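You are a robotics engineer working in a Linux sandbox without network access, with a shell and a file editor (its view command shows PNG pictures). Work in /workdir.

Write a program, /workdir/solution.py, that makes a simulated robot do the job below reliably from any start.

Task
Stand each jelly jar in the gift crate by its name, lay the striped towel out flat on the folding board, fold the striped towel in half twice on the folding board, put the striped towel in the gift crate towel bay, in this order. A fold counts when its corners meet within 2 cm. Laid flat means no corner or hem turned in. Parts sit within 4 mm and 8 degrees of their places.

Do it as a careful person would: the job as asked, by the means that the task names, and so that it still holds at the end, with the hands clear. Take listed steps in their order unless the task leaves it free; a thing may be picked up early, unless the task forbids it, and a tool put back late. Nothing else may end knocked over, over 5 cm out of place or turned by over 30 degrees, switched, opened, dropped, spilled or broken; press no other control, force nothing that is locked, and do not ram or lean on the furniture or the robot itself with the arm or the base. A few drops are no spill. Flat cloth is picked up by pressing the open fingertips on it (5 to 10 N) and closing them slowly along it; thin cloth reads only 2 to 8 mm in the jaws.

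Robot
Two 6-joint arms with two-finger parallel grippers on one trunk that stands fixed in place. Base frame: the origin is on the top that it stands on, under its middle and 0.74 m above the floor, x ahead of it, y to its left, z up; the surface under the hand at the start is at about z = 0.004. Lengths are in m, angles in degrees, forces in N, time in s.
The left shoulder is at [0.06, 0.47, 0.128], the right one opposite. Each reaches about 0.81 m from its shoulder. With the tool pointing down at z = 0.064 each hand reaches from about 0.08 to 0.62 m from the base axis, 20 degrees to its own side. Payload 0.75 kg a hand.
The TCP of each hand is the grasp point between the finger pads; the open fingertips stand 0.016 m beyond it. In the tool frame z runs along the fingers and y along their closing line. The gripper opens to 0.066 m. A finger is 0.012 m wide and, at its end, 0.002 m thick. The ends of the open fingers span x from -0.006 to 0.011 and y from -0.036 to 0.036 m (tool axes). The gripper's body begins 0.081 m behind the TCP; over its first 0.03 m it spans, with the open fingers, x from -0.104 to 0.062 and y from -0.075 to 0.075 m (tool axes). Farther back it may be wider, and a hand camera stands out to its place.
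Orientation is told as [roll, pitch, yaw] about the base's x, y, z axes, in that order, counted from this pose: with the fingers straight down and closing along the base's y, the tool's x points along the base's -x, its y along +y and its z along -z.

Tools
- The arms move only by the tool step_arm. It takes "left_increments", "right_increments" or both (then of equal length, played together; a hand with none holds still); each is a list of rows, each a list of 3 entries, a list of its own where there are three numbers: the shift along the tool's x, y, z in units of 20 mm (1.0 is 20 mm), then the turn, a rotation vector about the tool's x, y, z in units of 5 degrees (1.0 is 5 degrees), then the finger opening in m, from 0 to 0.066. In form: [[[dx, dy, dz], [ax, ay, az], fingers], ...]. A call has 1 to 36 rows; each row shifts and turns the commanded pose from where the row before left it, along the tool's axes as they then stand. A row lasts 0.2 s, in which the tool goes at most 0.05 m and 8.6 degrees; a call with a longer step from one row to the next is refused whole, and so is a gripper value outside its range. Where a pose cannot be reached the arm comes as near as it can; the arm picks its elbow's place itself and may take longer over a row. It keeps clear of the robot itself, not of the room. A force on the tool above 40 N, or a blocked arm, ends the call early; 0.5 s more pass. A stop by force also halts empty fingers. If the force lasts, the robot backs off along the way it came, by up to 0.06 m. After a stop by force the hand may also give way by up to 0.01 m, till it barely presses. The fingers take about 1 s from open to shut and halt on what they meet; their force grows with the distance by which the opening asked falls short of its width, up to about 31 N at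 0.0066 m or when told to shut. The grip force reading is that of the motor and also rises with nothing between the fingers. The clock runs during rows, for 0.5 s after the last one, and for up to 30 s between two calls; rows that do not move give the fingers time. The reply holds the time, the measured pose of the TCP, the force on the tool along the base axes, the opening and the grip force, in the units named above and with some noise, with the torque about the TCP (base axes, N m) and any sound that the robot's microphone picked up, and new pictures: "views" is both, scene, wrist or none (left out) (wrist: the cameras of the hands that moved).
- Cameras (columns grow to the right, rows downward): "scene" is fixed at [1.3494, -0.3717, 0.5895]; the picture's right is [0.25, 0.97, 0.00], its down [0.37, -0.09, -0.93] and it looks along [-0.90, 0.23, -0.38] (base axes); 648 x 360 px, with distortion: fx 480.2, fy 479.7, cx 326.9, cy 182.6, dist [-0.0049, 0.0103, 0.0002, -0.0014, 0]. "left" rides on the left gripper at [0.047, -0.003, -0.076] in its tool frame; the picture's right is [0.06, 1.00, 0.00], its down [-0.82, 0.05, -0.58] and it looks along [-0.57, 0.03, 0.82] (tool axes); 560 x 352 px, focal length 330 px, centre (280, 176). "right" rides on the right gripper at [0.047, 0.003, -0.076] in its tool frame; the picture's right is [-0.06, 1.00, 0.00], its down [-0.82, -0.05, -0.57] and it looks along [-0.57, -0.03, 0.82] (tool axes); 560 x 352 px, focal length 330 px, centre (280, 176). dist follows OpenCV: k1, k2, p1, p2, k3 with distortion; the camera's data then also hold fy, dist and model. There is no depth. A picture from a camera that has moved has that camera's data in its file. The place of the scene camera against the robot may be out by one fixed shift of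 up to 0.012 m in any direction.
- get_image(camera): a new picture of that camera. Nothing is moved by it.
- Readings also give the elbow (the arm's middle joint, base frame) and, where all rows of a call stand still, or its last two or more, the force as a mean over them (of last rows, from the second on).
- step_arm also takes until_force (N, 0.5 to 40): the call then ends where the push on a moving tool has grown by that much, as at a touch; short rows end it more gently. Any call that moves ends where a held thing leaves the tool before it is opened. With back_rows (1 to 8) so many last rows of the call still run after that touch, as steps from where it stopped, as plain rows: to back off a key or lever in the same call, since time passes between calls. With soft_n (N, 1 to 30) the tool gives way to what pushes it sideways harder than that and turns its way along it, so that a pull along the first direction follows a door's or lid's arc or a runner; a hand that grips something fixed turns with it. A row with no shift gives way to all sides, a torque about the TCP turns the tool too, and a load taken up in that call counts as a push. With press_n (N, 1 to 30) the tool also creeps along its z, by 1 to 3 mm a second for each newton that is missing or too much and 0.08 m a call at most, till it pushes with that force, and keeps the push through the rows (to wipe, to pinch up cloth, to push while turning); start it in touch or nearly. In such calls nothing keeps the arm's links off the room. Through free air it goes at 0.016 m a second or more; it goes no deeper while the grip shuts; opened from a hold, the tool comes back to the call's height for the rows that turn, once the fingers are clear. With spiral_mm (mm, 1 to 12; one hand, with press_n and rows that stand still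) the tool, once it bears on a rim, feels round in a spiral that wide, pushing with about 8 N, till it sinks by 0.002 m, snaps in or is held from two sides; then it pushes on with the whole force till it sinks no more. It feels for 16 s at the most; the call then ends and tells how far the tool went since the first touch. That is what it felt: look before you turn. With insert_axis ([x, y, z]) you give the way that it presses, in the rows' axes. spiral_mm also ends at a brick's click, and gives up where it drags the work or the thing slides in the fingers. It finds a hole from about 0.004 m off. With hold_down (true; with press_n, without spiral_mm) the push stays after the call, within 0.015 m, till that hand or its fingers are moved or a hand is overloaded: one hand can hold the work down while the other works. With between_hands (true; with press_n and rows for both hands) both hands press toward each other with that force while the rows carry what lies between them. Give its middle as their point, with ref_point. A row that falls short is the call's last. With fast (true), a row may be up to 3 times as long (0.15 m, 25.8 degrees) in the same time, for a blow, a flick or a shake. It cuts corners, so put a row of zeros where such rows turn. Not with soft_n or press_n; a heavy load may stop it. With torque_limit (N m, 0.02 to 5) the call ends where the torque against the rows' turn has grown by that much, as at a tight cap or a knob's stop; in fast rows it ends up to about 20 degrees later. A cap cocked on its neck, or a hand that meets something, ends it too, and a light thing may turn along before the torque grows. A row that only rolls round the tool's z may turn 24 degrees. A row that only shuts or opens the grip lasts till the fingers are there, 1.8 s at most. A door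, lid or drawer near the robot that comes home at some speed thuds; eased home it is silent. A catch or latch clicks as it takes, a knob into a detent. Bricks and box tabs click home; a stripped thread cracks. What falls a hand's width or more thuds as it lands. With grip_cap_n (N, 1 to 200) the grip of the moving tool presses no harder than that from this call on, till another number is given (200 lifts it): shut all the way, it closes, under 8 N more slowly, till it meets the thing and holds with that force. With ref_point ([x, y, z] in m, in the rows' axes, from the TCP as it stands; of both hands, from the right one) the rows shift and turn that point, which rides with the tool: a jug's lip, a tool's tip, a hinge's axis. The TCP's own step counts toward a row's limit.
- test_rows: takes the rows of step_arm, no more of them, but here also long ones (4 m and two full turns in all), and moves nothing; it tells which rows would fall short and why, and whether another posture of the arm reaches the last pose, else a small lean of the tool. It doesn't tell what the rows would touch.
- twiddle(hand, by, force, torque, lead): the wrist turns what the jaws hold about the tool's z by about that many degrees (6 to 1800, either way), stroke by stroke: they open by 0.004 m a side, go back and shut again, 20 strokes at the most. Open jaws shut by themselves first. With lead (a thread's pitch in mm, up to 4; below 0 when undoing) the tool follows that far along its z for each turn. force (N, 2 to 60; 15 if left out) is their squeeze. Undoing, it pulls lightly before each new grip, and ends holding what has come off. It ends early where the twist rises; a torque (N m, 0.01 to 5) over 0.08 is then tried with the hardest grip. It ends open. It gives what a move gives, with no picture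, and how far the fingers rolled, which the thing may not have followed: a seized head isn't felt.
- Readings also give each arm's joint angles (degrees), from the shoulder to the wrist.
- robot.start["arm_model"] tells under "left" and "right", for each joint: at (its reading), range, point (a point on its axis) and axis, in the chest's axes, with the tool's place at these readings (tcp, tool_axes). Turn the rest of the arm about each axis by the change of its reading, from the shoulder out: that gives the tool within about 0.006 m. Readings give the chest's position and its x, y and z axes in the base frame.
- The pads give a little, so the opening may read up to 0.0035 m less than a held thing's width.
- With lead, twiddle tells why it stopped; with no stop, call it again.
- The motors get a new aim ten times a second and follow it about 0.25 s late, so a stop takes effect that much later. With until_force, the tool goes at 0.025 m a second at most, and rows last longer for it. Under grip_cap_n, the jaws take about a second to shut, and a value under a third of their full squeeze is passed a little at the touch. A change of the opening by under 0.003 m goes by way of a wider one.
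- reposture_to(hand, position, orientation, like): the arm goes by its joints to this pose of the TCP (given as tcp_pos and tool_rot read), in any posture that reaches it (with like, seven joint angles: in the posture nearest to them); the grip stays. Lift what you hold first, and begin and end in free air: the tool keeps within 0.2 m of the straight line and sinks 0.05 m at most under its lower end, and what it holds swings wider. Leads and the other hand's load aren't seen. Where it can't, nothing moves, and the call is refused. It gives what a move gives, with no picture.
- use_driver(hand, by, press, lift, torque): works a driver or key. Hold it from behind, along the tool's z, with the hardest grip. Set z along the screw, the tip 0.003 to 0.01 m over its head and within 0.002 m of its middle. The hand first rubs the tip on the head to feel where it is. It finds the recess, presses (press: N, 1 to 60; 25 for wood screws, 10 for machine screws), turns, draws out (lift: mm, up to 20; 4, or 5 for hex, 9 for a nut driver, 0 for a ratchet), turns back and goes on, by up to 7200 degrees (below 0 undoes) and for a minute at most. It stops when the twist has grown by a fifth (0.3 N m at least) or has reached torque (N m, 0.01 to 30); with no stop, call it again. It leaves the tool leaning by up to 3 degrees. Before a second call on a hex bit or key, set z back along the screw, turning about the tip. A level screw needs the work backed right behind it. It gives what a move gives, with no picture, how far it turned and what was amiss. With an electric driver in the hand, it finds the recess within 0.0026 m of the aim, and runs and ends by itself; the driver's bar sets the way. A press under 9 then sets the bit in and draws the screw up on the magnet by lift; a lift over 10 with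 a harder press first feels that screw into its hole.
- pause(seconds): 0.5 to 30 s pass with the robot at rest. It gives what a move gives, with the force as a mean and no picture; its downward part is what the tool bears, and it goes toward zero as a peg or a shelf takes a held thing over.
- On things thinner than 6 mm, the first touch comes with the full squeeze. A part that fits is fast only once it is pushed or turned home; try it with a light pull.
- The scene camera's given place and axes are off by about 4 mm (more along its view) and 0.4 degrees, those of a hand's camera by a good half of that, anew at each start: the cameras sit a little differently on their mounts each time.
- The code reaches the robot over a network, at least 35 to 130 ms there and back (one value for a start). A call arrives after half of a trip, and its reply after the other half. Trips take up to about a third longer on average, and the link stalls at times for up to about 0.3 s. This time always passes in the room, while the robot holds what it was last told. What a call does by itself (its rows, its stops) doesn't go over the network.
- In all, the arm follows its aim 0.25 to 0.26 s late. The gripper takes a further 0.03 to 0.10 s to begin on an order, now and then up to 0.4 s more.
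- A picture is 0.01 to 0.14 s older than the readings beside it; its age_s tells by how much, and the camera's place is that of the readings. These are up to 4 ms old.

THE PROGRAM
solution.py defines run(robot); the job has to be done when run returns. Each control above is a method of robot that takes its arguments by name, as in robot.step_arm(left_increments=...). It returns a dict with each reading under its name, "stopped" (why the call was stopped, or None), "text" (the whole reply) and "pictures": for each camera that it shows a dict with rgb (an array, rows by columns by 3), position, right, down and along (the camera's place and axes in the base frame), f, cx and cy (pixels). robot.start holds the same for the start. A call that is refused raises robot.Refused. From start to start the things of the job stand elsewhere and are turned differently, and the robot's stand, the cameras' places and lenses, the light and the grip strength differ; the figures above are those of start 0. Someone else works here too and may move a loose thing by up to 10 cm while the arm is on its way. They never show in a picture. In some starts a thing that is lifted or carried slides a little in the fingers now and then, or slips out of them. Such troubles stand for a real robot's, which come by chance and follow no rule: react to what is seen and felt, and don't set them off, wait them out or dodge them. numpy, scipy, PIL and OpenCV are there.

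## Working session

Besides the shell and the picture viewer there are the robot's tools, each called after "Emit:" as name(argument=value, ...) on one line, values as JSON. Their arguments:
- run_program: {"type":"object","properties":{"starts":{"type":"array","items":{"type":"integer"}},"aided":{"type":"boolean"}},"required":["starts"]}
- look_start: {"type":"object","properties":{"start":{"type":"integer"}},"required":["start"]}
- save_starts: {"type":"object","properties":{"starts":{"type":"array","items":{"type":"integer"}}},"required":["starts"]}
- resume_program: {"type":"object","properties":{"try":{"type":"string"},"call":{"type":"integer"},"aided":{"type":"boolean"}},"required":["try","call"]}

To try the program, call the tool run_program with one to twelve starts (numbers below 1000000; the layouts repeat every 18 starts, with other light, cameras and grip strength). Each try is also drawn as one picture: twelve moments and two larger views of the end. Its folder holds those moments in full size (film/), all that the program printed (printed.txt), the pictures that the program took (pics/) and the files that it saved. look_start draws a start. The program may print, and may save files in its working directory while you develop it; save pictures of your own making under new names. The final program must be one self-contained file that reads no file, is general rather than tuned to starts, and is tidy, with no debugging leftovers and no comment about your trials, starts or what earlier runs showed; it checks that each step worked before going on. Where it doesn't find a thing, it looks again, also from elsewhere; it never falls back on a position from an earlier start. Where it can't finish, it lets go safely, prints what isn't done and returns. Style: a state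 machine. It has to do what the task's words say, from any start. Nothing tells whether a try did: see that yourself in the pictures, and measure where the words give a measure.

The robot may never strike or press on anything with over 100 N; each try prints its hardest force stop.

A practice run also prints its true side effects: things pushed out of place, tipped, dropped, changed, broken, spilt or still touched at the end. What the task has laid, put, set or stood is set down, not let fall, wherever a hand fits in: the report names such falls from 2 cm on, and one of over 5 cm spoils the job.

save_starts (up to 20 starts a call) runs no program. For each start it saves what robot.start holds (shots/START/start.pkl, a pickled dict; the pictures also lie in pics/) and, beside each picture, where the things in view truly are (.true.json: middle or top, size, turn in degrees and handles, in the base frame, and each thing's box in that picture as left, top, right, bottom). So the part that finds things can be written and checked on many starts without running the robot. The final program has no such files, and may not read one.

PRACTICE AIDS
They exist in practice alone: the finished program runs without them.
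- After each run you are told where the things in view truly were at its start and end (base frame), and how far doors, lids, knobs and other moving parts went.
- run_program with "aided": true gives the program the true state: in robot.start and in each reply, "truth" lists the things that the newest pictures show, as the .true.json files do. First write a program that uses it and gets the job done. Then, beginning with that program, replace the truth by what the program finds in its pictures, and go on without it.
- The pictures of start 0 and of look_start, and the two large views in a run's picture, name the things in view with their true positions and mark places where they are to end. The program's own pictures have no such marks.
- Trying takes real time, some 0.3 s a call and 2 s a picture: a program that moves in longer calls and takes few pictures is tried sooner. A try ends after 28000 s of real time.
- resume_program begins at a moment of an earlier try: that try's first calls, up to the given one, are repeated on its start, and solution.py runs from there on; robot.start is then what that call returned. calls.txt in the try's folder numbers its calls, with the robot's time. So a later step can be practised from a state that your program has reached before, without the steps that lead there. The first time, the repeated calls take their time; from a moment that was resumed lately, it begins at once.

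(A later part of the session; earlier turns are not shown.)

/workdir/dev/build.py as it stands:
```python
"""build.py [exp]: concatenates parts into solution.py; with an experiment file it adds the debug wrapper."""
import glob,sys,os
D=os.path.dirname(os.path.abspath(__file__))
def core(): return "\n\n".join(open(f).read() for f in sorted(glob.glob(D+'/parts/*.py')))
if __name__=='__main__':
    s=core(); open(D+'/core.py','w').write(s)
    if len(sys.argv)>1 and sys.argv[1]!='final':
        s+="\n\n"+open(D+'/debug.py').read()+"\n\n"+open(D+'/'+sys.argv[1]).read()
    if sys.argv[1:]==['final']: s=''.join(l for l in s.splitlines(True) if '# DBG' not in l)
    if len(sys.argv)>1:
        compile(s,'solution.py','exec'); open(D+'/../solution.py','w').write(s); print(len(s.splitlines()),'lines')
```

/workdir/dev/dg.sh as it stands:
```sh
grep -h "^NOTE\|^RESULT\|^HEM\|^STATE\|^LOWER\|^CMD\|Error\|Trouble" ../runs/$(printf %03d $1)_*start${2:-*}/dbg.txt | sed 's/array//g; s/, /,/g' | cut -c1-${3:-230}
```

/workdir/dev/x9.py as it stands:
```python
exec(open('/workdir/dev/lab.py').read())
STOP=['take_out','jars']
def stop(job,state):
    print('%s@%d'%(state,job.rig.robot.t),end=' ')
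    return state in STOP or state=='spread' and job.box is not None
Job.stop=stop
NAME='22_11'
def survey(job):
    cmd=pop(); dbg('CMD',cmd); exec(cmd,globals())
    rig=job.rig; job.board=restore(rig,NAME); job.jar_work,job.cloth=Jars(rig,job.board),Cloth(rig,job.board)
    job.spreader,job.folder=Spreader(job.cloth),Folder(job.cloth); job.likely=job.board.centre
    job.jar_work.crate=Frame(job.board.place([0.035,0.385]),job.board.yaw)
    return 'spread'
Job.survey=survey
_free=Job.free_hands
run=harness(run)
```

```bash
cd /workdir/dev; cat lab.py; cat common.py; cat x8.py; cat show.py; cat queue.txt; cat vw.py; cat parts/10_geometry.py | sed -n 1,161p
```

```text
exec(open('/workdir/dev/common.py').read())
def pop():
    q=open('/workdir/dev/queue.txt').read().split('\n'); open('/workdir/dev/queue.txt','w').write('\n'.join(q[1:])); return q[0]
def mm(a): return (np.asarray(a)*1e3).round().astype(int).tolist()
class Lab:
    def __init__(s,robot,name):
        s.rig=Rig(robot); s.board=restore(s.rig,name); s.L,s.R=s.rig.arms; s.cloth=Cloth(s.rig,s.board); s.F=Folder(s.cloth); s.C=None; s.eye=None
    def see(s,tag,cam=0):
        s.rig.look(s.eye if cam==0 else cam); C=true_corners(s.rig); t=s.rig.robot.truth['striped towel']
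        line='%s t%.0f %s | top %.0f open %.2f spread %.0f w %s'%(tag,s.rig.robot.t,' '.join(str(mm(c)).replace(' ','') for c in C),1e3*t['top_z'],t['lies_open'],1e3*max(length(a-b) for a in C for b in C),[round(a.width*1e3,1) for a in s.rig.arms if a.width<0.02])
        dbg('SEE',line); print(line); s.C=C; return C
def lab(name):
    def run(robot):
        cmd=pop(); print(cmd); dbg(cmd); s=Lab(robot,name if isinstance(name,str) else name()); t=_time.time()
        eval(cmd,globals(),dict(s=s)); print('real %.0f'%(_time.time()-t), _time.strftime('%H:%M:%S'))
    return harness(run)
def strip(s):
    C=s.C; a,b=(C[0]+C[1])[:2]/2,(C[2]+C[3])[:2]/2
    if a[1]<b[1]: a,b=b,a
    u=unit(a-b); n=toward(heading(u)-90); n=n*np.sign(n@(np.array(s.rig.robot.truth['striped towel']['centre'][:2])-(a+b)/2))
    return a,b,u,n
def wedge(tip,way,lean,opening,hand):
    "pose whose lower fingertip is at tip, pointing toward way"
    up=at_height(np.cos(np.radians(lean))*toward(way),np.sin(np.radians(lean)))
    return Goal(tip+opening/2*up,tool_axes(way+90*hand,lean,way),opening)
def outer(a,way):
    p=a.pose; y=p.axes[:,1]*np.sign(p.axes[:2,1]@toward(way)); return p.at-a.width/2*y
def plough(s,edges,lean,push,more,opening=0.066,force=2,end_lean=None):
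    "edges: arm -> (point on the hem, way, hand)"
    rig=s.rig; base={a:BOARD_TOP for a in edges}; end_lean=lean if end_lean is None else end_lean
    W=lambda a,d,z=0,l=lean,o=opening:wedge(at_height(edges[a][0]+d*toward(edges[a][1]),base[a]+z),edges[a][1],l,o,edges[a][2])
    rig.move({a:[W(a,-0.012,0.06)] for a in edges})
    rig.close_in({a:[W(a,-0.012,z) for z in(0.025,0.012,0.004)] for a in edges},0.15)
    rig.move({a:[Goal()] for a in edges},least_rows=4,press_n=force)
    info=lambda tag:[dbg(tag,'d %.1f z %.1f'%(1e3*(outer(a,edges[a][1])[:2]-edges[a][0])@toward(edges[a][1]),1e3*outer(a,edges[a][1])[2]),a.force,a.width) for a in edges]
    info('TOUCH')
    for a in edges: base[a]=outer(a,edges[a][1])[2]
    stop=rig.move({a:[W(a,push)] for a in edges},speed=0.03,press_n=force); info('PUSHED')
    for a in edges: base[a]=outer(a,edges[a][1])[2]; s.see(' pushed '+str(stop)[:20],a)
    rig.move({a:[W(a,push+more,0,end_lean,0.0)] for a in edges},least_rows=8,rest=2,press_n=force); info('SHUT')
    return base
def trials(s,L):
    rig,R=s.rig,s.R; s.see('start')
    for k in L:
        a,b,u,n=strip(s); way=heading(u); out=min(s.C[2][:2]@u,s.C[3][:2]@u)-b@u
        hem=b+0.045*n+0.7*out*u; print(k)
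        plough(s,{R:(hem,way,-1)},*k); at=R.pose.at; axes=R.goal.axes
        rig.go(R,Goal(at+0.07*UP+at_height(0.02*u,0)),speed=0.1); s.see(' lifted',R)
        rig.go(R,Goal(at+0.008*UP),speed=0.1)
        g=wedge(at+0.006*UP-at_height(0.045*u,0),way,k[0],0.05,-1); rig.go(R,g,least_rows=6); rig.go(R,Goal(g.at+0.05*UP-at_height(0.02*u,0)),speed=0.1); s.see(' released',R)
import os
START=int(os.getcwd().split('start')[-1].split('_')[0]) if 'start' in os.getcwd() else -1
def survey(rig):
    scene=rig.look(); board=find_board(scene); views=[scene]
    L,R=rig.left,rig.right
    rig.park(L,R)
    for arm,plan in((L,[(-105,0,.35,.1),(-75,15,.35,0),(-60,0,.42,.1)]),(R,[(-15,-25,.35,0),(90,15,.35,-.05),(150,-35,.35,-.05)])):
        for yaw,lean,dist,dy in plan:
            rig.travel(arm,arm.viewpoint(at_height(board.place([0,dy]),BOARD_TOP),yaw,lean,dist)); views.append(rig.look(arm))
        if arm is L: rig.park(arm)
        arm.fingers=finger_mask(views[-3:])
    board,n=calibrate(rig,views,board)
    dbg('board',board,n)
    return board
def true_corners(rig):
    return np.array(rig.robot.truth['striped towel']['own_corners'])
def restore(rig,name):
    import glob,re
    r,s=name.split('_'); d=glob.glob('/workdir/runs/%03d_*start%s'%(int(r),s))[0]
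    if os.path.exists(d+'/state.pkl'): st=_pickle.load(open(d+'/state.pkl','rb'))
    else:
        D=_pickle.load(open(d+'/dump.pkl','rb')); V=D['views']
        class W: pass
        def w(v): x=W(); x.rgb=cv2.imdecode(v['png'],1); return x
        m=re.search(r'board Frame\(centre=array\(\[(.*),(.*)\]\), yaw=np.float64\((.*?)\)',open(d+'/dbg.txt').read())
        st=dict(errors=V[-1]['errors'],fingers={n:finger_mask([w(v) for v in V if v['cam']==n][:3]) for n in('left','right')},board=([float(m[1]),float(m[2])],float(m[3])))
    for a in rig.arms:
        a.errors=st['errors'][a.name]; a.fingers=st['fingers'][a.name]; a.goal=a.pose; a.opening=SHUT if a.width<0.02 else a.width
    _pickle.dump(st,open('state.pkl','wb'))
    return Frame(np.array(st['board'][0]),st['board'][1])
def pairs(rig):
    t=rig.robot.truth.get('striped towel')
    if not t: return ''
    C=true_corners(rig); d=lambda a,b:'%d-%d %s'%(a,b,((C[a]-C[b])*1e3).round().astype(int).tolist())
    return ' '.join(d(a,b) for a,b in((0,1),(3,2),(0,3),(1,2)))+' spread %.0f open %.2f top %.0f c0 %s'%(1e3*max(length(a-b) for a in C for b in C),t['lies_open'],1e3*t['top_z'],C[0].tolist())
def st(a): p=a.pose; return 'tilt %.2f z %.1f Fz %.1f Tx %.2f xy %s w %.1f'%(np.degrees(np.arcsin(p.axes[2,1])),p.at[2]*1e3,a.force[2],a.twist,p.at[:2].round(4),a.width*1e3)
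def TRUE(rig,f):
    t=rig.robot.truth.get(f+' jelly jar'); return t and (t['centre'],t['tilt'],t['foot_top_z'])
def mm(a): return (np.asarray(a)*1e3).round().astype(int).tolist()
def note(F,tag,hems,look=False):
    rig=F.rig
    if look: [rig.look(a) for a in hems or [None]]
    t=rig.robot.truth.get('striped towel'); C=true_corners(rig) if t else []
    if not hems: dbg('NOTE',tag,'t%.0f'%rig.robot.t,[mm(a.pose.at) for a in rig.arms],[a.width for a in rig.arms],'C',str(mm(C)).replace(' ',''),t and t['top_z'])
    for a,h in hems.items():
        p=a.pose; y=p.axes[:,1]*np.sign(p.axes[:2,1]@h.way); o=p.at-a.width/2*y
        dbg('NOTE',tag,a.name,'t%.0f'%rig.robot.t,'outer d %.1f z %.1f'%(1e3*(o-h.place(0,0))[:2]@h.way,1e3*o[2]),'w %.1f'%(a.width*1e3),'F',a.force,'at',mm(p.at),'corner',mm(h.corner),'aside',h.aside,'C',str(mm(C)).replace(' ',''))
        rig.robot.log.append(dict(note=tag,arm=a.name,t=rig.robot.t,at=p.at,hem=tuple(h),width=a.width,C=C,force=a.force))
exec(open('/workdir/dev/x6.py').read())
# spec: (staying finger (u along hem, v across), moving finger (u,v))
K=dict(tip=((0.045,0.009),(0.009,0.045)),along=((0.056,0.012),(0.005,0.012)),inset=((0.105,0.012),(0.05,0.012)),apex2=((0.03,0.078),(0.03,0.022)),
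       tipb=((0.009,0.045),(0.045,0.009)),skew=((0.055,0.036),(0.012,0.007)),skew2=((0.075,0.008),(0.04,0.05)),b=((0.02,0.056),(0.02,0.005)))
def grab(s,corners,way,kinds):
    rig=s.rig; box=TB(s.C); G={}
    for a,c,k in zip(rig.arms,corners,kinds):
        P=lambda uv:c-a.side*uv[0]*box.along+uv[1]*way
        p,q=map(P,K[k]); G[a]=Grip((p+q)/2,toward(heading(p-q)+90),(p-q)/2,length(p-q))
    poses={a:s.cloth.pinch_pose(a,g) for a,g in G.items()}
    rig.move({a:[Goal(*a.upright(at_height(at,0.07),yaw_and_lean(axes)[0]),G[a].opening)] for a,(at,axes) in poses.items()})
    rig.close_in({a:[Goal(at+h*UP,axes) for h in(0.028,0.016,0.007)] for a,(at,axes) in poses.items()},0.15)
    s.cloth.press(list(G),7)
    rig.move({a:[Goal(a.goal.at+at_height(G[a].shift,0),None,SHUT)] for a in G},least_rows=8,rest=2,press_n=7)
    rig.move({a:[Goal(a.pose.at+0.025*UP,poses[a].axes)] for a in G},speed=0.08); rig.look(s.L); s.see('pinched',s.R)
    return G,poses
def N(s,kinds,press=0,z=0.014):
    rig=s.rig; box=TB(s.see('start',None)); G,poses=grab(s,box.corners[[3,0]],box.across,kinds)
    ys={a:a.goal.at[1] for a in G}; v={a:K[k][0][1] for a,k in zip(rig.arms,kinds)}; yaw={a:yaw_and_lean(poses[a].axes)[0] for a in G}
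    W=lambda path:{a:[a.upright([x,ys[a],max(h-v[a],0.03)],yaw[a]) for x,h in path] for a in G}
    rig.move(W([(0.27,0.14),(0.25,0.28),(0.17,0.29),(0.18,0.262),(0.235,0.225),(0.365,0.11)]),0.15); s.see('half',None)
    C=s.C[np.argsort(s.C[:,2])[:2]] if 0 else s.C[np.argsort(s.C[:,0])[:2]]; C=C[np.argsort(-C[:,1])][:,:2]; along=unit(C[0]-C[1]); across=toward(heading(along)-90)
    ends={a:at_height(c-a.side*K[k][0][0]*along+v[a]*across,z) for a,c,k in zip(rig.arms,C,kinds)}
    rig.move({a:[a.upright([0.31,ends[a][1],0.115-v[a]],yaw[a]),a.upright(ends[a]+[0.045-v[a]/2,0,0.075-v[a]*0.7],yaw[a]),Goal(ends[a]+[0.008,0,0.025],poses[a].axes),Goal(ends[a])] for a in G},0.1)
    rig.settle(list(G),0.002,2); rig.look(s.L); s.see('down',s.R)
    if press:
        rig.move({a:[Goal()] for a in G},least_rows=4,press_n=press)
        rig.move({a:[Goal(a.goal.at-at_height(G[a].shift,0)*1.15,None,G[a].opening*1.15)] for a in G},least_rows=9,rest=1,press_n=press)
    else: rig.move({a:[Goal(a.goal.at-at_height(G[a].shift,0),None,G[a].opening)] for a in G},least_rows=6,rest=2)
    rig.look(s.L); s.see('open',s.R)
    s.cloth.lift_off(list(G)); rig.look(s.L); s.see('end',s.R); print(pairs(rig))
"""show.py run_start [pics a-b or list] [cols] [scale] [cam]"""
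import sys,glob,pickle,cv2,numpy as np
from mont import montage
def load(name):
    r,s=name.split('_'); return pickle.load(open(glob.glob('/workdir/runs/%03d_*start%s/dump.pkl'%(int(r),s))[0],'rb'))
def rgb(v): return cv2.imdecode(v['png'],1)
if __name__=='__main__':
    ims=[];lab=[]
    for name in sys.argv[1].split(','):
        V=load(name)['views']; idx=[]
        for p in (sys.argv[2] if len(sys.argv)>2 else '7:').split(','):
            if ':' in p: a,b=p.split(':'); idx+=list(range(len(V)))[slice(int(a) if a else None,int(b) if b else None)]
            elif p.lstrip('-').isdigit(): idx+=[int(p)%len(V)] if int(p)<len(V) else []
            else: idx+=[i for i,v in enumerate(V) if p in v['where']]
        for i in idx:
            if len(sys.argv)>5 and V[i]['cam'] not in sys.argv[5]: continue
            ims.append(rgb(V[i])[...,::-1]); lab.append('%s p%d t%.0f %s %s'%(name,i,V[i]['t'],V[i]['cam'][0],V[i]['where'].split('<')[0]))
    montage(ims,int(sys.argv[3]) if len(sys.argv)>3 else 4,labels=lab,scale=float(sys.argv[4]) if len(sys.argv)>4 else 0.55)
import sys,pickle,glob
exec(open('/workdir/dev/core.py').read())
def dbg(*a): pass
def mm(a): return (np.asarray(a)*1e3).round().astype(int).tolist()
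class A: pass
def folder(name):
    r,s=name.split('_'); return glob.glob('/workdir/runs/%03d_*start%s'%(int(r),s))[0]
def views(name):
    D=pickle.load(open(folder(name)+'/dump.pkl','rb')); out=[]
    import os
    if os.path.exists(folder(name)+'/state.pkl'): F=pickle.load(open(folder(name)+'/state.pkl','rb'))['fingers']
    else:
        def w(v): x=A(); x.rgb=cv2.imdecode(v['png'],1); return x
        F={n:finger_mask([w(v) for v in D['views'] if v['cam']==n][:3]) for n in('left','right')}
    for d in D['views']:
        v=View.__new__(View); v.__dict__.update(d['view']); v.rgb=cv2.imdecode(d['png'],1); v.d=d; v.where=d['where']; v.arm=None
        if d['cam']!='scene': v.arm=A(); v.arm.name=d['cam']; v.arm.side=1 if d['cam']=='left' else -1; v.arm.fingers=F[d['cam']]
        t=d['truth'].get('striped towel'); v.C=np.array(t['own_corners']) if t else None
        out.append(v)
    return out
# ---------------------------------------------------------------- geometry

FINGERS_DOWN = np.diag([-1.0, 1.0, -1.0])
Pose = namedtuple("Pose", "at axes")


def turn(axis, degrees):
    """Rotation matrix about base axis 0, 1 or 2."""
    c, s = np.cos(np.radians(degrees)), np.sin(np.radians(degrees))
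    i, j = (axis + 1) % 3, (axis + 2) % 3
    matrix = np.eye(3)
    matrix[i, i], matrix[i, j], matrix[j, i], matrix[j, j] = c, -s, s, c
    return matrix


def spin(degrees):
    """Rotation matrix of a rotation vector."""
    return Rotation.from_rotvec(degrees, degrees=True).as_matrix()


def spin_between(first, second):
    """Rotation vector that takes the first axes to the second, told in the first."""
    return Rotation.from_matrix(first.T @ second).as_rotvec(degrees=True)


def tool_axes(yaw, lean=0.0, way=None):
    """Fingers down with the camera looking toward `yaw`, then leaned to point toward `way` (or `yaw`)."""
    x, y = lean * toward(yaw if way is None else way)
    return spin([y, -x, 0]) @ turn(2, yaw) @ FINGERS_DOWN


def yaw_and_lean(axes):
    """The yaw of tool axes, and their lean as a vector over the table."""
    lean = unit(axes[:2, 2]) * np.degrees(np.arccos(np.clip(-axes[2, 2], -1, 1)))
    return heading(-(spin([-lean[1], lean[0], 0]) @ axes)[:, 0]), lean


def heading(vector):
    return np.degrees(np.arctan2(vector[1], vector[0]))


def toward(degrees):
    return np.array([np.cos(np.radians(degrees)), np.sin(np.radians(degrees))])


def wrap(degrees, period=360.0):
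    return (degrees + period / 2) % period - period / 2


def length(vector):
    return np.linalg.norm(vector, axis=-1)


def unit(vector):
    return vector / np.maximum(length(vector), 1e-12)[..., None]


def at_height(points, z):
    points = np.asarray(points, float)[..., :2]
    return np.concatenate([points, np.full(points.shape[:-1] + (1,), z)], axis=-1)


class Frame(namedtuple("Frame", "centre yaw")):
    """Place and turn of a thing on the table."""

    def place(self, local):
        return self.centre + np.asarray(local, float) @ turn(2, self.yaw)[:2, :2].T

    def local(self, points):
        return (np.asarray(points, float)[..., :2] - self.centre) @ turn(2, self.yaw)[:2, :2]

    def corners(self, half):
        return self.place(np.array([[-1, -1], [1, -1], [1, 1], [-1, 1]]) * half)


class Grid:
    """A raster over the table: rows run along x, columns along y."""

    def __init__(self, centre, half, cell):
        count = np.round(np.broadcast_to(half, 2) / cell).astype(int)
        self.origin, self.cell, self.shape = np.asarray(centre[:2]) - count * cell, cell, tuple(2 * count + 1)

    def points(self):
        return self.place(np.moveaxis(np.indices(self.shape), 0, -1))

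    def place(self, index):
        return self.origin + np.asarray(index) * self.cell

    def index(self, points):
        return (np.asarray(points)[..., :2] - self.origin) / self.cell

    def read(self, raster, points):
        index = np.moveaxis(self.index(points), -1, 0)
        return ndimage.map_coordinates(raster.astype(np.float32), index, order=1)


class View:
    """A picture with the camera that took it. `axes` holds right, down and along as columns."""

    def __init__(self, picture):
        self.rgb = np.asarray(picture["rgb"], np.uint8)
        self.at = np.array(picture["position"], float)
        axes = np.array([picture["right"], picture["down"], picture["along"]], float).T
        self.axes = Rotation.from_matrix(axes).as_matrix()
        self.focal = np.array([picture["f"], picture.get("fy", picture["f"])], float)
        self.middle = np.array([picture["cx"], picture["cy"]], float) - 0.5
        self.distortion = np.array(picture.get("dist", np.zeros(5)), float)

    def project(self, points):
        """Pixels (column, row) of points; far outside the picture for points behind the camera."""
        seen = (np.asarray(points) - self.at) @ self.axes
        depth = np.maximum(seen[..., 2], 1e-6)
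        x, y = np.clip(seen[..., 0] / depth, -2, 2), np.clip(seen[..., 1] / depth, -2, 2)
        k1, k2, p1, p2, k3 = self.distortion
        r2 = np.minimum(x * x + y * y, 1.0)
        radial = 1 + r2 * (k1 + r2 * (k2 + r2 * k3))
        bent = np.stack([x * radial + 2 * p1 * x * y + p2 * (r2 + 2 * x * x),
                         y * radial + p1 * (r2 + 2 * y * y) + 2 * p2 * x * y], axis=-1)
        return np.where(seen[..., 2:] > 0.005, bent * self.focal + self.middle, -1e4)

    def sights(self, pixels):
        """Directions of pixels in the camera's own axes."""
        flat = (np.asarray(pixels, float) - self.middle) / self.focal
        if self.distortion.any() and flat.size:
            flat = cv2.undistortPoints(flat.reshape(-1, 1, 2), np.eye(3), self.distortion).reshape(flat.shape)
        return at_height(flat, 1.0)

    def on_level(self, pixels, z):
        rays = self.sights(pixels) @ self.axes.T
        return (self.at + rays * (z - self.at[2]) / np.minimum(rays[..., 2:], -1e-6))[..., :2]

    def colours(self, pixels):
        """Colours at a two-dimensional array of pixels; black outside the picture."""
        return cv2.remap(self.rgb.astype(np.float32), pixels.astype(np.float32), None, cv2.INTER_LINEAR)

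    def from_above(self, grid, z):
        return self.colours(self.project(at_height(grid.points(), z)))


def disc(radius):
    return np.uint8(length(np.moveaxis(np.indices((2 * radius + 1,) * 2), 0, -1) - radius) <= radius + 0.3)


def hsv(rgb):
    """Hue in degrees, saturation and brightness from 0 to 1."""
    return np.moveaxis(cv2.cvtColor(np.float32(rgb) / 255, cv2.COLOR_RGB2HSV), -1, 0)


def is_board(rgb):
    hue, saturation, brightness = hsv(rgb)
    return (hue > 10) & (hue < 32) & (saturation > 0.3) & (brightness > 0.2)


def is_table(rgb):
    hue, saturation, brightness = hsv(rgb)
    return (hue > 38) & (hue < 70) & (saturation > 0.14) & (brightness > 0.35)


def is_wood(rgb):
    hue, saturation, _ = hsv(rgb)
    return (hue > 5) & (hue < 60) & (saturation > 0.1)
```

```bash
cd /workdir/dev; sed -i "s/    return 'spread'$/    return FIRST/; s/^NAME='22_11'/NAME='22_11'; FIRST='spread'/" x9.py; echo "FIRST='check_strip'" > queue.txt; python build.py x9.py; ls ../runs | tail -5; ls ../runs | grep 022
```

```text
1943 lines
048_start11
049_start11
050_start11
051_start11
052_start11
022_start0
022_start11
022_start12
022_start15
022_start17
022_start2
022_start3
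022_start5
022_start6
022_start7
022_start8
022_start9
```

Emit:
resume_program(try="022_start11", call=229, aided=true)

```text
start 11: the program ran to its end; ended at 350 s after 31 calls; force stops 0; side effects: none; picture: runs/053_start11/film.png
truly, at the start (base frame, m): cherry jelly jar middle [0.015, 0.235, 0.032], turned 152.0 degrees; peach jelly jar middle [0.153, 0.11, 0.032], turned -51.0 degrees; grape jelly jar middle [0.081, 0.314, 0.032], turned 58.0 degrees; mint jelly jar middle [0.139, 0.228, 0.032], turned 98.0 degrees; striped towel middle [0.398, -0.468, 0.018], its own corners [[0.317, -0.56, 0.001], [0.326, -0.5, 0.001], [0.388, -0.358, 0.004], [0.419, -0.487, 0.025]], 28% lying open; folding board top [0.31, -0.145, 0.004], turned 90.0 degrees; gift crate towel bay top [0.345, 0.192, 0.006], turned 90.0 degrees; gift crate middle [0.345, 0.24, 0.021], turned 90.0 degrees
truly, at the end (base frame, m): cherry jelly jar middle [0.254, 0.353, 0.038], turned -146.0 degrees; peach jelly jar middle [0.315, 0.355, 0.038], turned -14.0 degrees; grape jelly jar middle [0.377, 0.355, 0.038], turned 111.0 degrees; mint jelly jar middle [0.439, 0.353, 0.038], turned 130.0 degrees; striped towel middle [0.255, -0.058, 0.01], its own corners [[0.306, 0.046, 0.009], [0.312, 0.036, 0.007], [0.289, 0.033, 0.011], [0.261, -0.104, 0.016]], 28% lying open; folding board top [0.31, -0.145, 0.004], turned 90.0 degrees; gift crate towel bay top [0.345, 0.192, 0.006], turned 90.0 degrees; gift crate middle [0.345, 0.24, 0.021], turned 90.0 degrees
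survey@309 check_strip@309 fold_across@311 check_pack@339 spread@342
```

```bash
cd /workdir/dev; ./dg.sh 53 11 260; python show.py 53_11 '0:' 4 0.7
```

```text
STATE survey 309.6
CMD FIRST='check_strip'
STATE check_strip 309.6
RESULT [0.127 0.354] 0-1 [-6,9,2] 3-2 [0,9,-5] 0-3 [-18,350,-3] 1-2 [-12,350,-10] spread 360 open 0.52 top 17 c0 [0.306,0.045,0.009] ('| size',([0.1265,0.3571]),'gaps',([0.004,0.004,0.003,0.002]),'dent 0.004',Frame(centre=([ 0.2506,-0.1425]),yaw=np.float32(1.8
STATE fold_across 311.1
HEM right [ 0.1931 -0.323 ] 0.0025000000000000304 None
NOTE TOUCH right t318 outer d -10.1 z 4.3 w 66.0 F [-0.9 -1.9  9.1] at [242,-299,18] corner [193,-320] aside 0.0 C [[306,45,9],[312,36,7],[324,-314,17],[324,-305,12]]
NOTE SHUT right t323 outer d 35.3 z 7.9 w 1.7 F [0.6 2.8 8.2] at [246,-283,8] corner [193,-320] aside 0.0 C [[306,45,9],[312,36,7],[320,-307,13],[321,-296,10]]
NOTE PULLED right t325 outer d 18.6 z 22.8 w 1.7 F [ 7.3  5.1 -1.9] at [245,-299,23] corner [193,-320] aside 0.0 C [[306,45,9],[312,36,7],[323,-314,13],[326,-302,7]]
HEM right [0.1825 0.009 ] -0.025499999999999995 None
NOTE ARC150 right t330 outer d 80.0 z 67.2 w 1.7 F [ -4.7 -15.2  -1.5] at [238,-45,67] corner [182,34] aside 0.0 C [[306,45,9],[312,36,7],[274,8,17],[264,-155,30]]
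HEM right [0.1817 0.0344] -0.0004999999999999723 None
NOTE ARC180 right t332 outer d 37.6 z 9.8 w 1.7 F [ -5.  -18.9   0.1] at [236,-2,10] corner [182,35] aside 0.0 C [[306,46,9],[312,36,7],[277,19,18],[262,-120,22]]
NOTE DOWN right t334 outer d 23.7 z 20.5 w 1.7 F [2.  8.5 1.1] at [231,12,21] corner [182,35] aside 0.0 C [[306,46,9],[312,36,7],[289,33,12],[262,-106,17]]
STATE check_pack 339.2
RESULT [0.127 0.177] 0-1 [-6,10,2] 3-2 [-28,-137,5] 0-3 [45,150,-7] 1-2 [23,3,-4] spread 157 open 0.28 top 34 c0 [0.306,0.046,0.009] ('| size',([0.1601,0.1974]),'gaps',([0.027,0.01 ,0.041,0.022]),'dent 0.037',Frame(centre=([ 0.251 ,-0.0534]),yaw=np.float32(-9.
STATE spread 342.7
```

View /workdir/tmp/m.png

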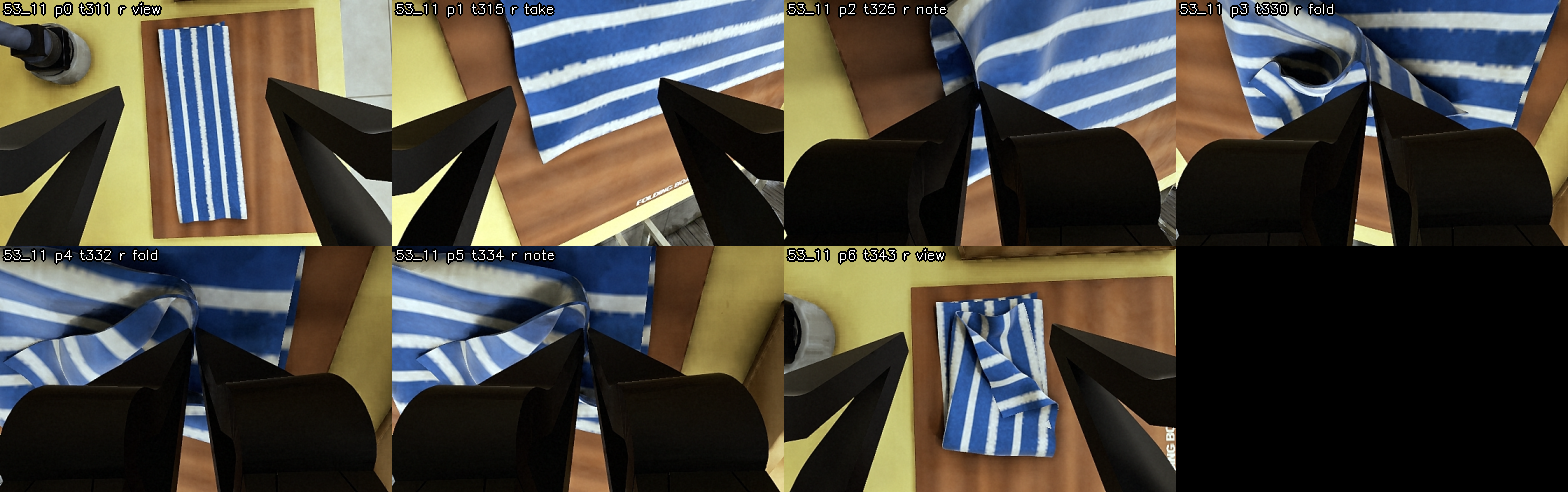

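```bash
cd /workdir/runs; for r in $(ls | grep -E "^0(2[3-9]|3[0-9]|4[0-5])_"); do echo "== $r $(head -1 $r/dbg.txt | cut -c1-200)"; done; grep -l "SHUT d" */dbg.txt
```

```text
== 023_start11 drags(s)
== 024_start11 waterfall(s,0.004,0.056,10,1,4)
== 025_start11 classic(s,0.004,0.056,10,1,0)
== 026_start11 fold2(s,0.018,0.05,0.018,0.025,25)
== 027_start11 fold2(s,0.022,0.05,0.018,0.025,25)
== 028_start11 fold2(s,0.02,0.05,0.025,0.025,25)
== 029_start11 fold2(s,0,0.05,0.025,0.025,25)
== 030_start11 trials(s,[(15,0.02,0.01),(30,0.02,0.005),(45,0.022,0.003,0.05),(30,0.03,0.01,0.05)])
== 031_start11 fold1(s),fold2(s),stow(s)
== 032_start11 STATE survey 261.3
== 033_start11 STATE survey 261.3
== 034_start11 release(s,upto(s,'A',0),R1)
== 035_start11 release(s,upto(s,'B',15),R1)
== 036_start11 trial(s,22,0.03,0.012,0.008)
== 037_start11 trial(s,22,0.066,0.02,0.008)
== 038_start11 trial(s,22,0.066,0.002,0.012)
== 039_start11 trial(s,12,0.025,0.015,0.008)
== 040_start11 one(s)
== 041_start11 probe(s,[('near',45,0,P1,{}),('right',35,0,P1,{}),('near',40,20,P1,{}),('right',25,0,P1,{}),('near',30,0,P1,{}),('right',45,0,P1,{})])
== 042_start11 probe2(s,[(35,0.013,P1,{}),(35,0.013,P2,None),(35,0.025,P1,{}),(35,0.025,P2,None)])
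== 043_start11 N(s,('tip','along'),3)
== 044_start11 N(s,('apex2','apex2'),3)
== 045_start11 STATE survey 261.3
030_start11/dbg.txt
```

```bash
cd /workdir/dev; for n in 46 47 48 49 50 51 52; do echo == $n; ./dg.sh $n 11 260 | grep -E "NOTE (SHUT|PULLED|ARC180|DOWN right)|RESULT" | sed 's/aside 0.0//; s/open.*top/top/; s/c0.*//'; done
```

```text
== 46
RESULT [0.127 0.354] 0-1 [8,-13,-1] 3-2 [16,10,2] 0-3 [-14,333,0] 1-2 [-6,356,3] spread 356 top 22 
NOTE SHUT right t318 outer d 35.8 z 4.8 w 3.4 F [2.3 1.7 6.6] at [271,-272,6] corner [217,-311]  C [[222,27,7],[214,39,8],[224,-276,5],[270,-278,19]]
NOTE PULLED right t320 outer d 18.8 z 20.2 w 3.4 F [ 6.2  5.6 -2.5] at [270,-289,21] corner [217,-311]  C [[224,11,7],[216,24,8],[218,-289,5],[269,-295,35]]
NOTE ARC180 right t327 outer d 35.4 z 12.1 w 3.4 F [ -5.3 -16.2   0.6] at [259,-18,13] corner [205,17]  C [[223,9,7],[217,21,8],[161,-136,7],[255,-14,30]]
NOTE DOWN right t329 outer d 26.4 z 19.9 w 3.4 F [ -3.2 -14.3  -0.2] at [256,-9,20] corner [205,17]  C [[223,9,7],[217,21,8],[161,-137,6],[251,-6,38]]
RESULT [0.127 0.177] 0-1 [5,-12,-1] 3-2 [79,133,23] 0-3 [-17,12,-21] 1-2 [57,157,3] spread 167 top 50 
== 47
RESULT [0.127 0.354] 0-1 [0,-6,1] 3-2 [19,11,2] 0-3 [-27,338,1] 1-2 [-8,355,2] spread 355 top 14 
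NOTE SHUT right t328 outer d 38.2 z 9.5 w 3.7 F [2.4 5.8 6.7] at [261,-285,10] corner [208,-326]  C [[203,14,7],[205,22,7],[225,-305,5],[238,-287,6]]
NOTE PULLED right t330 outer d 16.8 z 22.8 w 2.7 F [ 7.1  5.6 -2.7] at [260,-307,23] corner [208,-326]  C [[203,-3,7],[204,5,7],[215,-314,5],[240,-321,13]]
NOTE ARC180 right t337 outer d 39.9 z 11.3 w 2.4 F [ -4.8 -15.3   3.9] at [255,-39,12] corner [201,1]  C [[203,-5,7],[205,3,6],[147,-148,8],[225,-51,15]]
NOTE DOWN right t339 outer d 25.7 z 17.2 w 2.4 F [ 2.1  4.9 -0.9] at [251,-25,18] corner [201,1]  C [[204,-2,7],[206,6,7],[151,-152,9],[224,-40,20]]
RESULT [0.127 0.177] 0-1 [-2,-9,0] 3-2 [70,114,2] 0-3 [-17,35,-4] 1-2 [55,158,-2] spread 167 top 34 
== 48
RESULT [0.127 0.354] 0-1 [-5,-9,0] 3-2 [10,31,2] 0-3 [-10,316,0] 1-2 [5,356,2] spread 356 top 21 
NOTE SHUT right t328 outer d 38.9 z 9.1 w 3.7 F [-3.1  1.8  8.5] at [254,-280,10] corner [199,-321]  C [[203,28,7],[208,37,7],[228,-303,5],[220,-280,13]]
NOTE PULLED right t330 outer d 19.2 z 23.2 w 2.7 F [ 4.5  4.9 -1.6] at [253,-300,24] corner [199,-321]  C [[202,5,7],[207,14,7],[227,-322,11],[219,-303,27]]
NOTE ARC180 right t337 outer d 39.3 z 13.1 w 2.7 F [ -4.4 -15.    5.2] at [252,-33,13] corner [200,8]  C [[203,1,7],[208,10,7],[218,-55,18],[215,-31,18]]
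NOTE DOWN right t339 outer d 25.8 z 16.5 w 2.7 F [-0.4 -1.6 -2.3] at [249,-20,17] corner [200,8]  C [[204,7,7],[209,16,7],[212,-39,21],[211,-19,22]]
RESULT [0.127 0.177] 0-1 [-4,-9,1] 3-2 [1,58,13] 0-3 [-2,-2,-21] 1-2 [3,65,-9] spread 66 top 45 
NOTE SHUT left t364 outer d 40.7 z 5.7 w 7.1 F [ 1.  -3.8 10.4] at [245,-33,7] corner [193,10]  C [[203,-28,7],[210,-20,5],[210,-58,36],[208,-33,35]]
RESULT [0.127 0.177] 0-1 [179,-38,-5] 3-2 [171,-36,9] 0-3 [-9,-4,-14] 1-2 [-17,-2,0] spread 191 top 54 
== 49
RESULT [0.127 0.354] 0-1 [-5,-15,-2] 3-2 [15,13,2] 0-3 [-30,326,-1] 1-2 [-10,354,3] spread 354 top 39 
NOTE SHUT right t331 outer d 41.2 z 8.7 w 3.4 F [0.8 2.9 9.6] at [278,-283,9] corner [225,-328]  C [[211,14,6],[217,29,8],[251,-304,23],[258,-291,16]]
NOTE PULLED right t333 outer d 23.0 z 22.6 w 3.1 F [ 7.1  5.9 -2.7] at [277,-301,23] corner [225,-328]  C [[211,-2,6],[217,13,8],[250,-320,37],[258,-310,31]]
NOTE ARC180 right t340 outer d 36.8 z 16.6 w 3.7 F [ -4.6 -13.4   9.1] at [258,-30,17] corner [206,6]  C [[211,-4,6],[217,11,8],[227,-35,43],[237,-32,31]]
NOTE DOWN right t342 outer d 24.9 z 16.6 w 3.1 F [1.3 2.3 2.7] at [258,-17,17] corner [206,6]  C [[218,16,6],[225,32,8],[228,-28,42],[236,-21,29]]
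RESULT [0.127 0.177] 0-1 [-7,-15,-2] 3-2 [11,-6,-8] 0-3 [-15,27,-22] 1-2 [3,36,-28] spread 47 top 50 
== 50
== 51
RESULT [0.127 0.354] 0-1 [32,4,2] 3-2 [25,7,2] 0-3 [-9,347,2] 1-2 [-16,350,2] spread 354 top 34 
RESULT [0.127 0.354] 0-1 [33,0,11] 3-2 [25,8,2] 0-3 [-3,341,11] 1-2 [-11,349,2] spread 350 top 31 
NOTE SHUT right t342 outer d 37.2 z 10.1 w 4.4 F [-1.   5.  10.1] at [249,-280,11] corner [196,-322]  C [[219,21,17],[185,21,7],[227,-309,23],[234,-297,18]]
NOTE PULLED right t344 outer d 17.9 z 24.2 w 3.4 F [ 6.6  6.3 -2.5] at [248,-300,25] corner [196,-322]  C [[216,2,17],[182,-1,7],[221,-322,35],[230,-312,32]]
NOTE ARC180 right t350 outer d 39.4 z 12.6 w 3.4 F [ -2.2 -10.6   7.4] at [231,-37,13] corner [176,0]  C [[225,-1,24],[189,1,8],[196,-48,35],[210,-42,28]]
NOTE DOWN right t353 outer d 25.0 z 16.6 w 3.1 F [2.  5.7 0.2] at [227,-23,17] corner [176,0]  C [[223,7,22],[188,10,7],[199,-40,44],[208,-32,32]]
RESULT [0.127 0.177] 0-1 [35,1,2] 3-2 [20,48,-10] 0-3 [12,19,-18] 1-2 [-3,66,-30] spread 79 top 56 
== 52
RESULT [0.127 0.354] 0-1 [4,2,7] 3-2 [-23,19,0] 0-3 [-34,334,8] 1-2 [-61,351,1] spread 358 top 28 
RESULT [0.127 0.354] 0-1 [4,2,8] 3-2 [-21,18,0] 0-3 [-30,333,9] 1-2 [-55,349,1] spread 355 top 28 
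NOTE SHUT right t343 outer d 40.9 z 10.7 w 2.4 F [-2.7  1.  10.1] at [304,-274,11] corner [258,-323]  C [[223,33,14],[219,31,6],[276,-292,12],[237,-281,5]]
NOTE PULLED right t345 outer d 23.9 z 22.9 w 2.4 F [ 4.   3.4 -4.9] at [303,-291,23] corner [258,-323]  C [[223,33,14],[219,31,6],[274,-307,28],[241,-292,5]]
NOTE ARC180 right t352 outer d 44.3 z 14.0 w 2.7 F [ -5.4 -15.    5. ] at [263,-4,14] corner [227,37]  C [[228,39,20],[222,38,7],[233,-18,27],[216,-19,6]]
NOTE DOWN right t354 outer d 27.5 z 14.4 w 2.7 F [ 7.2 22.4  2.8] at [283,16,15] corner [227,37]  C [[254,65,19],[248,65,7],[253,3,28],[234,11,10]]
RESULT [0.127 0.177] 0-1 [5,1,11] 3-2 [-15,-17,-19] 0-3 [21,55,6] 1-2 [1,37,-24] spread 59 top 33 
```

```bash
cd /workdir/dev; for r in 030 031 036 037 038 039 041 042; do echo == $r; cat ../runs/${r}_start11/printed.txt | cut -c1-190 | head -30; done; python show.py 31_11 '0:' 6 0.5
```

```text
== 030
trials(s,[(15,0.02,0.01),(30,0.02,0.005),(45,0.022,0.003,0.05),(30,0.03,0.01,0.05)])
start t310 [306,45,9] [312,36,7] [324,-314,17] [324,-305,12] | top 17 open 0.52 spread 360 w []
(15, 0.02, 0.01)
 pushed None t319 [306,45,9] [312,36,7] [318,-313,19] [321,-303,9] | top 24 open 0.51 spread 358 w []
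 lifted t323 [307,39,9] [313,28,6] [317,-276,74] [313,-278,66] | top 91 open 0.45 spread 322 w [3.1]
 released t327 [307,39,9] [312,28,6] [321,-313,6] [322,-306,9] | top 24 open 0.50 spread 352 w []
(30, 0.02, 0.005)
 pushed None t334 [307,39,9] [312,28,6] [319,-312,5] [322,-306,9] | top 26 open 0.50 spread 351 w []
 lifted t338 [306,38,9] [312,27,6] [318,-283,66] [310,-286,55] | top 87 open 0.46 spread 327 w [3.1]
 released t342 [306,38,9] [312,27,6] [323,-315,5] [319,-306,5] | top 24 open 0.50 spread 353 w []
(45, 0.022, 0.003, 0.05)
 pushed None t349 [306,38,9] [312,27,6] [323,-315,5] [319,-306,5] | top 25 open 0.50 spread 353 w []
 lifted t353 [306,38,9] [312,27,6] [318,-292,60] [310,-290,50] | top 84 open 0.46 spread 334 w [3.4]
 released t357 [306,38,9] [312,27,6] [329,-308,6] [323,-306,5] | top 24 open 0.50 spread 347 w []
(30, 0.03, 0.01, 0.05)
 pushed None t364 [306,38,9] [312,27,6] [325,-308,7] [323,-304,5] | top 27 open 0.49 spread 347 w []
 lifted t369 [305,38,9] [311,27,6] [327,-274,64] [322,-269,60] | top 98 open 0.44 spread 318 w [4.1]
 released t373 [305,38,9] [311,27,6] [330,-313,5] [330,-304,5] | top 30 open 0.49 spread 352 w []
real 159 14:27:19
== 031
fold1(s),fold2(s),stow(s)
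start t261 [166,39,5] [422,41,5] [431,-314,9] [180,-310,5] | top 14 open 0.99 spread 441 w []
 pushed None t273 [166,39,5] [421,41,5] [430,-313,12] [180,-310,5] | top 14 open 0.99 spread 440 w []
 pushed None t273 [166,39,5] [421,41,5] [430,-313,12] [180,-310,5] | top 14 open 0.99 spread 440 w []
top t278 [165,35,5] [296,28,69] [329,-289,83] [195,-315,5] | top 97 open 0.57 spread 371 w [10.5, 8.2]
down [203, 3, 18] t282 [159,35,5] [214,34,22] [236,-298,28] [194,-314,5] | top 47 open 0.49 spread 351 w [10.5, 8.2]
down [214, -270, 20] t282 [159,35,5] [214,34,22] [236,-298,28] [194,-314,5] | top 47 open 0.49 spread 351 w [10.5, 8.2]
opened t285 [159,35,5] [183,26,35] [179,-309,9] [194,-314,5] | top 35 open 0.51 spread 351 w [17.7, 18.0]
FOLD1 t296 [159,35,5] [158,31,11] [179,-309,9] [194,-314,5] | top 21 open 0.51 spread 351 w []
 pushed None t305 [159,35,5] [158,31,11] [179,-307,10] [196,-312,8] | top 21 open 0.51 spread 349 w []
pulled t309 [162,24,5] [161,19,10] [194,-327,21] [208,-326,20] | top 36 open 0.50 spread 353 w [2.7]
top t312 [163,21,5] [162,17,11] [173,-146,127] [200,-183,129] | top 132 open 0.33 spread 242 w [2.7]
down [215, -13, 23] t317 [163,25,5] [163,20,10] [161,4,32] [177,-26,43] | top 43 open 0.27 spread 65 w [2.4]
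opened t320 [163,25,5] [162,20,10] [160,13,17] [171,4,22] | top 23 open 0.27 spread 28 w [18.4]
FOLD2 t326 [163,25,5] [162,20,10] [160,13,17] [171,4,22] | top 23 open 0.27 spread 28 w []
 pushed None t339 [164,18,5] [164,13,10] [160,6,16] [171,-2,22] | top 24 open 0.26 spread 27 w []
lifted t344 [177,-71,140] [176,-79,140] [170,-82,140] [189,-100,140] | top 143 open 0.14 spread 31 w [3.7]
over t349 [280,258,155] [276,260,155] [275,266,156] [245,246,162] | top 164 open 0.14 spread 38 w [3.7]
in t354 [411,248,15] [406,250,24] [402,256,29] [392,244,38] | top 38 open 0.26 spread 30 w [4.4]
STOWED t359 [401,256,7] [400,258,9] [400,263,12] [395,253,27] | top 27 open 0.26 spread 21 w []
real 282 15:19:18
== 036
trial(s,22,0.03,0.012,0.008)
start t261 [166,39,5] [422,41,5] [431,-314,9] [180,-310,5] | top 14 open 0.99 spread 441 w []
pushed to -3 3 shut at 25 25 w [2.0, 0.0] aside [np.float64(20.0), np.float64(0.0)]
down [[182, 0, 17], [196, -269, 21]] t281 [149,43,5] [177,30,22] [419,-202,9] [196,-309,5] | top 36 open 0.65 spread 365 w [1.4, 0.0]
end t285 [148,43,5] [178,36,18] [421,-203,9] [196,-309,5] | top 35 open 0.66 spread 368 w [18.4, 18.0]
OVERHANG [4, -225]
real 60 15:53:15
== 037
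trial(s,22,0.066,0.02,0.008)
start t261 [166,39,5] [422,41,5] [431,-314,9] [180,-310,5] | top 14 open 0.99 spread 441 w []
pushed to 0 11 shut at 47 38 w [0.0, 9.2] aside [np.float64(16.0), np.float64(0.0)]
down [[184, 1, 17], [198, -271, 18]] t282 [173,39,5] [406,-48,5] [220,-302,26] [191,-315,5] | top 37 open 0.59 spread 354 w [0.0, 9.5]
end t286 [173,39,5] [406,-48,5] [185,-300,36] [191,-314,5] | top 36 open 0.59 spread 353 w [18.0, 17.3]
OVERHANG [-222, 13]
real 55 15:55:02
== 038
trial(s,22,0.066,0.002,0.012)
start t261 [166,39,5] [422,41,5] [431,-314,9] [180,-310,5] | top 14 open 0.99 spread 441 w []
pushed to -7 -7 shut at 23 23 w [0.0, 5.4] aside [np.float64(16.0), np.float64(0.0)]
down [[185, 0, 16], [198, -272, 18]] t281 [183,41,5] [418,-60,5] [199,-305,29] [183,-312,5] | top 37 open 0.62 spread 353 w [0.0, 1.7]
end t285 [183,41,5] [418,-59,5] [186,-298,34] [186,-313,5] | top 38 open 0.63 spread 354 w [18.0, 17.7]
OVERHANG [-233, 12]
real 43 15:56:59
== 039
trial(s,12,0.025,0.015,0.008)
start t261 [166,39,5] [422,41,5] [431,-314,9] [180,-310,5] | top 14 open 0.99 spread 441 w []
pushed to -4 5 shut at 39 28 w [0.0, 2.0] aside [np.float64(12.0), np.float64(0.0)]
down [[368, -1, 21], [381, -275, 28]] t278 [166,40,5] [422,30,5] [388,-302,42] [180,-310,5] | top 42 open 0.92 spread 417 w [0.0, 1.4]
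end t283 [167,41,5] [424,20,5] [313,-301,26] [180,-310,5] | top 35 open 0.85 spread 410 w [17.7, 18.0]
OVERHANG [-56, 68]
real 31 15:58:18
== 041
probe(s,[('near',45,0,P1,{}),('right',35,0,P1,{}),('near',40,20,P1,{}),('right',25,0,P1,{}),('near',30,0,P1,{}),('right',45,0,P1,{})])
start t261 [166,39,5] [422,41,5] [431,-314,9] [180,-310,5] | top 14 open 0.99 spread 441 w []
near 45 0 [(0.016, 0, None, 3), (0.02, 0.003, 0.0, 0)] {}
  right touch d-9 z6.3 w39.8 |d12 z6.0 w39.8 |d22 z10.9 w2.4
  up t278 [166,39,5] [422,41,5] [431,-314,9] [214,-304,36] | top 48 open 0.97 spread 441 w [2.4]
  corner in tool [18, -5, 11]
  back t282 [166,39,5] [422,41,5] [427,-315,9] [204,-301,5] | top 20 open 0.98 spread 440 w []
right 35 0 [(0.016, 0, None, 3), (0.02, 0.003, 0.0, 0)] {}
  right touch d-11 z4.2 w39.8 |d13 z4.8 w39.8 |d25 z8.5 w2.0
  up t295 [170,38,5] [425,34,5] [427,-290,26] [214,-301,5] | top 42 open 0.96 spread 417 w [2.0]
  corner in tool [-29, -3, 3]
  back t299 [177,28,5] [432,23,5] [429,-321,5] [219,-305,5] | top 22 open 0.96 spread 430 w []
near 40 20 [(0.016, 0, None, 3), (0.02, 0.003, 0.0, 0)] {}
  right touch d-9 z9.1 w39.1 |d9 z8.7 w39.1 |d24 z14.2 w0.0
  up t312 [176,27,5] [432,23,5] [434,-322,7] [229,-309,5] | top 22 open 0.96 spread 434 w [0.0]
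  corner in tool [32, 34, 6]
  back t315 [179,32,5] [432,8,5] [408,-345,9] [192,-311,5] | top 17 open 0.99 spread 441 w []
right 25 0 [(0.016, 0, None, 3), (0.02, 0.003, 0.0, 0)] {}
  right touch d-10 z2.7 w39.4 |d-8 z-0.0 w41.1 |d-9 z-0.1 w24.8
  up t328 [185,24,5] [437,-5,5] [402,-345,28] [192,-312,5] | top 28 open 0.97 spread 429 w [1.7]
  corner in tool [-24, 3, -3]
  back t331 [185,24,5] [437,-5,5] [412,-348,9] [197,-315,5] | top 15 open 0.98 spread 436 w []
near 30 0 [(0.016, 0, None, 3), (0.02, 0.003, 0.0, 0)] {}
  right touch d-9 z7.3 w40.1 |d11 z6.7 w39.8 |d24 z10.7 w2.0
  up t343 [180,18,5] [436,-3,5] [416,-351,9] [229,-324,13] | top 43 open 0.92 spread 438 w [2.0]
  corner in tool [30, 6, 26]
  back t347 [182,20,5] [436,-3,5] [403,-356,9] [188,-309,5] | top 14 open 0.98 spread 436 w []
right 45 0 [(0.016, 0, None, 3), (0.02, 0.003, 0.0, 0)] {}
  right touch d-9 z5.3 w39.8 |d2 z3.0 w39.8 |d32 z8.0 w2.0
  up t360 [182,21,5] [436,-4,5] [395,-315,33] [189,-311,5] | top 48 open 0.94 spread 399 w [2.0]
== 042
probe2(s,[(35,0.013,P1,{}),(35,0.013,P2,None),(35,0.025,P1,{}),(35,0.025,P2,None)])
start t261 [166,39,5] [422,41,5] [431,-314,9] [180,-310,5] | top 14 open 0.99 spread 441 w []
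forward t274 [219,44,5] [475,39,4] [475,-316,9] [223,-306,5] | top 14 open 1.00 spread 442 w [8.2, 7.5]
35 0.013 [(0.016, 0, None, 3), (0.02, 0.003, 0.0, 0)] {}
  left touch d-10 z4.5 w39.8 |d-10 z4.4 w39.8 |d16 z9.9 w0.0
  right touch d-9 z6.2 w40.1 |d-6 z5.5 w40.1 |d18 z7.7 w0.0
  first t285 [219,44,5] [475,39,4] [475,-316,9] [225,-306,5] | top 12 open 1.00 spread 442 w [0.0, 0.0]
  corner in tool [[9, -21, 1], [8, 20, 4]]
  up t289 [219,44,5] [475,39,4] [475,-316,9] [225,-306,5] | top 12 open 1.00 spread 442 w [0.0, 0.0]
  corner in tool [[9, -17, 21], [8, 15, 27]]
  back t292 [219,44,5] [475,39,4] [475,-316,9] [225,-306,5] | top 12 open 1.00 spread 442 w []
35 0.013 [(0.008, 0, None, 3), (0.014, 0.01, None, 0), (0.026, 0.0, None, 0), (0.028, 0.002, 0.0, 0)] None
  left touch d-8 z4.8 w39.4 |d-6 z5.0 w39.8 |d9 z5.6 w39.8 |d20 z5.9 w39.8 |d28 z12.6 w1.4
  right touch d-9 z5.9 w40.5 |d-6 z5.4 w40.5 |d9 z10.9 w40.5 |d21 z8.9 w40.5 |d29 z12.5 w0.0
  up t305 [222,42,27] [453,46,5] [478,-309,9] [224,-306,5] | top 36 open 0.96 spread 435 w [1.4, 0.0]
  corner in tool [[6, 1, 5], [12, 20, 26]]
  back t309 [224,36,5] [450,47,5] [478,-308,9] [224,-306,5] | top 20 open 0.97 spread 428 w []
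35 0.025 [(0.016, 0, None, 3), (0.02, 0.003, 0.0, 0)] {}
  left touch d-8 z5.9 w40.1 |d12 z6.0 w40.1 |d29 z7.1 w3.4
  right touch d-7 z6.7 w39.8 |d12 z5.3 w39.8 |d25 z11.7 w2.0
  first t318 [257,45,15] [451,46,5] [470,-310,8] [249,-299,5] | top 30 open 0.88 spread 414 w [3.4, 2.0]
  corner in tool [[27, 2, -2], [19, 12, 16]]
  up t323 [230,45,31] [425,57,5] [471,-295,8] [218,-298,5] | top 42 open 0.91 spread 417 w [2.7, 0.0]
  corner in tool [[27, 2, -6], [19, 28, 23]]
  back t327 [221,42,7] [428,56,5] [470,-295,9] [219,-300,5] | top 27 open 0.94 spread 419 w []
35 0.025 [(0.008, 0, None, 3), (0.014, 0.01, None, 0), (0.026, 0.0, None, 0), (0.028, 0.002, 0.0, 0)] None
  left touch d-6 z6.9 w40.1 |d-3 z7.1 w39.8 |d17 z6.8 w40.5 |d28 z7.0 w40.1 |d39 z7.0 w0.0
  right touch d-10 z4.9 w39.8 |d-0 z7.0 w39.8 |d14 z17.0 w39.8 |d25 z20.0 w39.8 |d32 z28.3 w0.0
  up t340 [251,49,5] [428,57,5] [470,-297,9] [219,-296,8] | top 28 open 0.89 spread 410 w [0.0, 0.0]
  corner in tool [[19, 7, 27], [25, 24, 27]]
```

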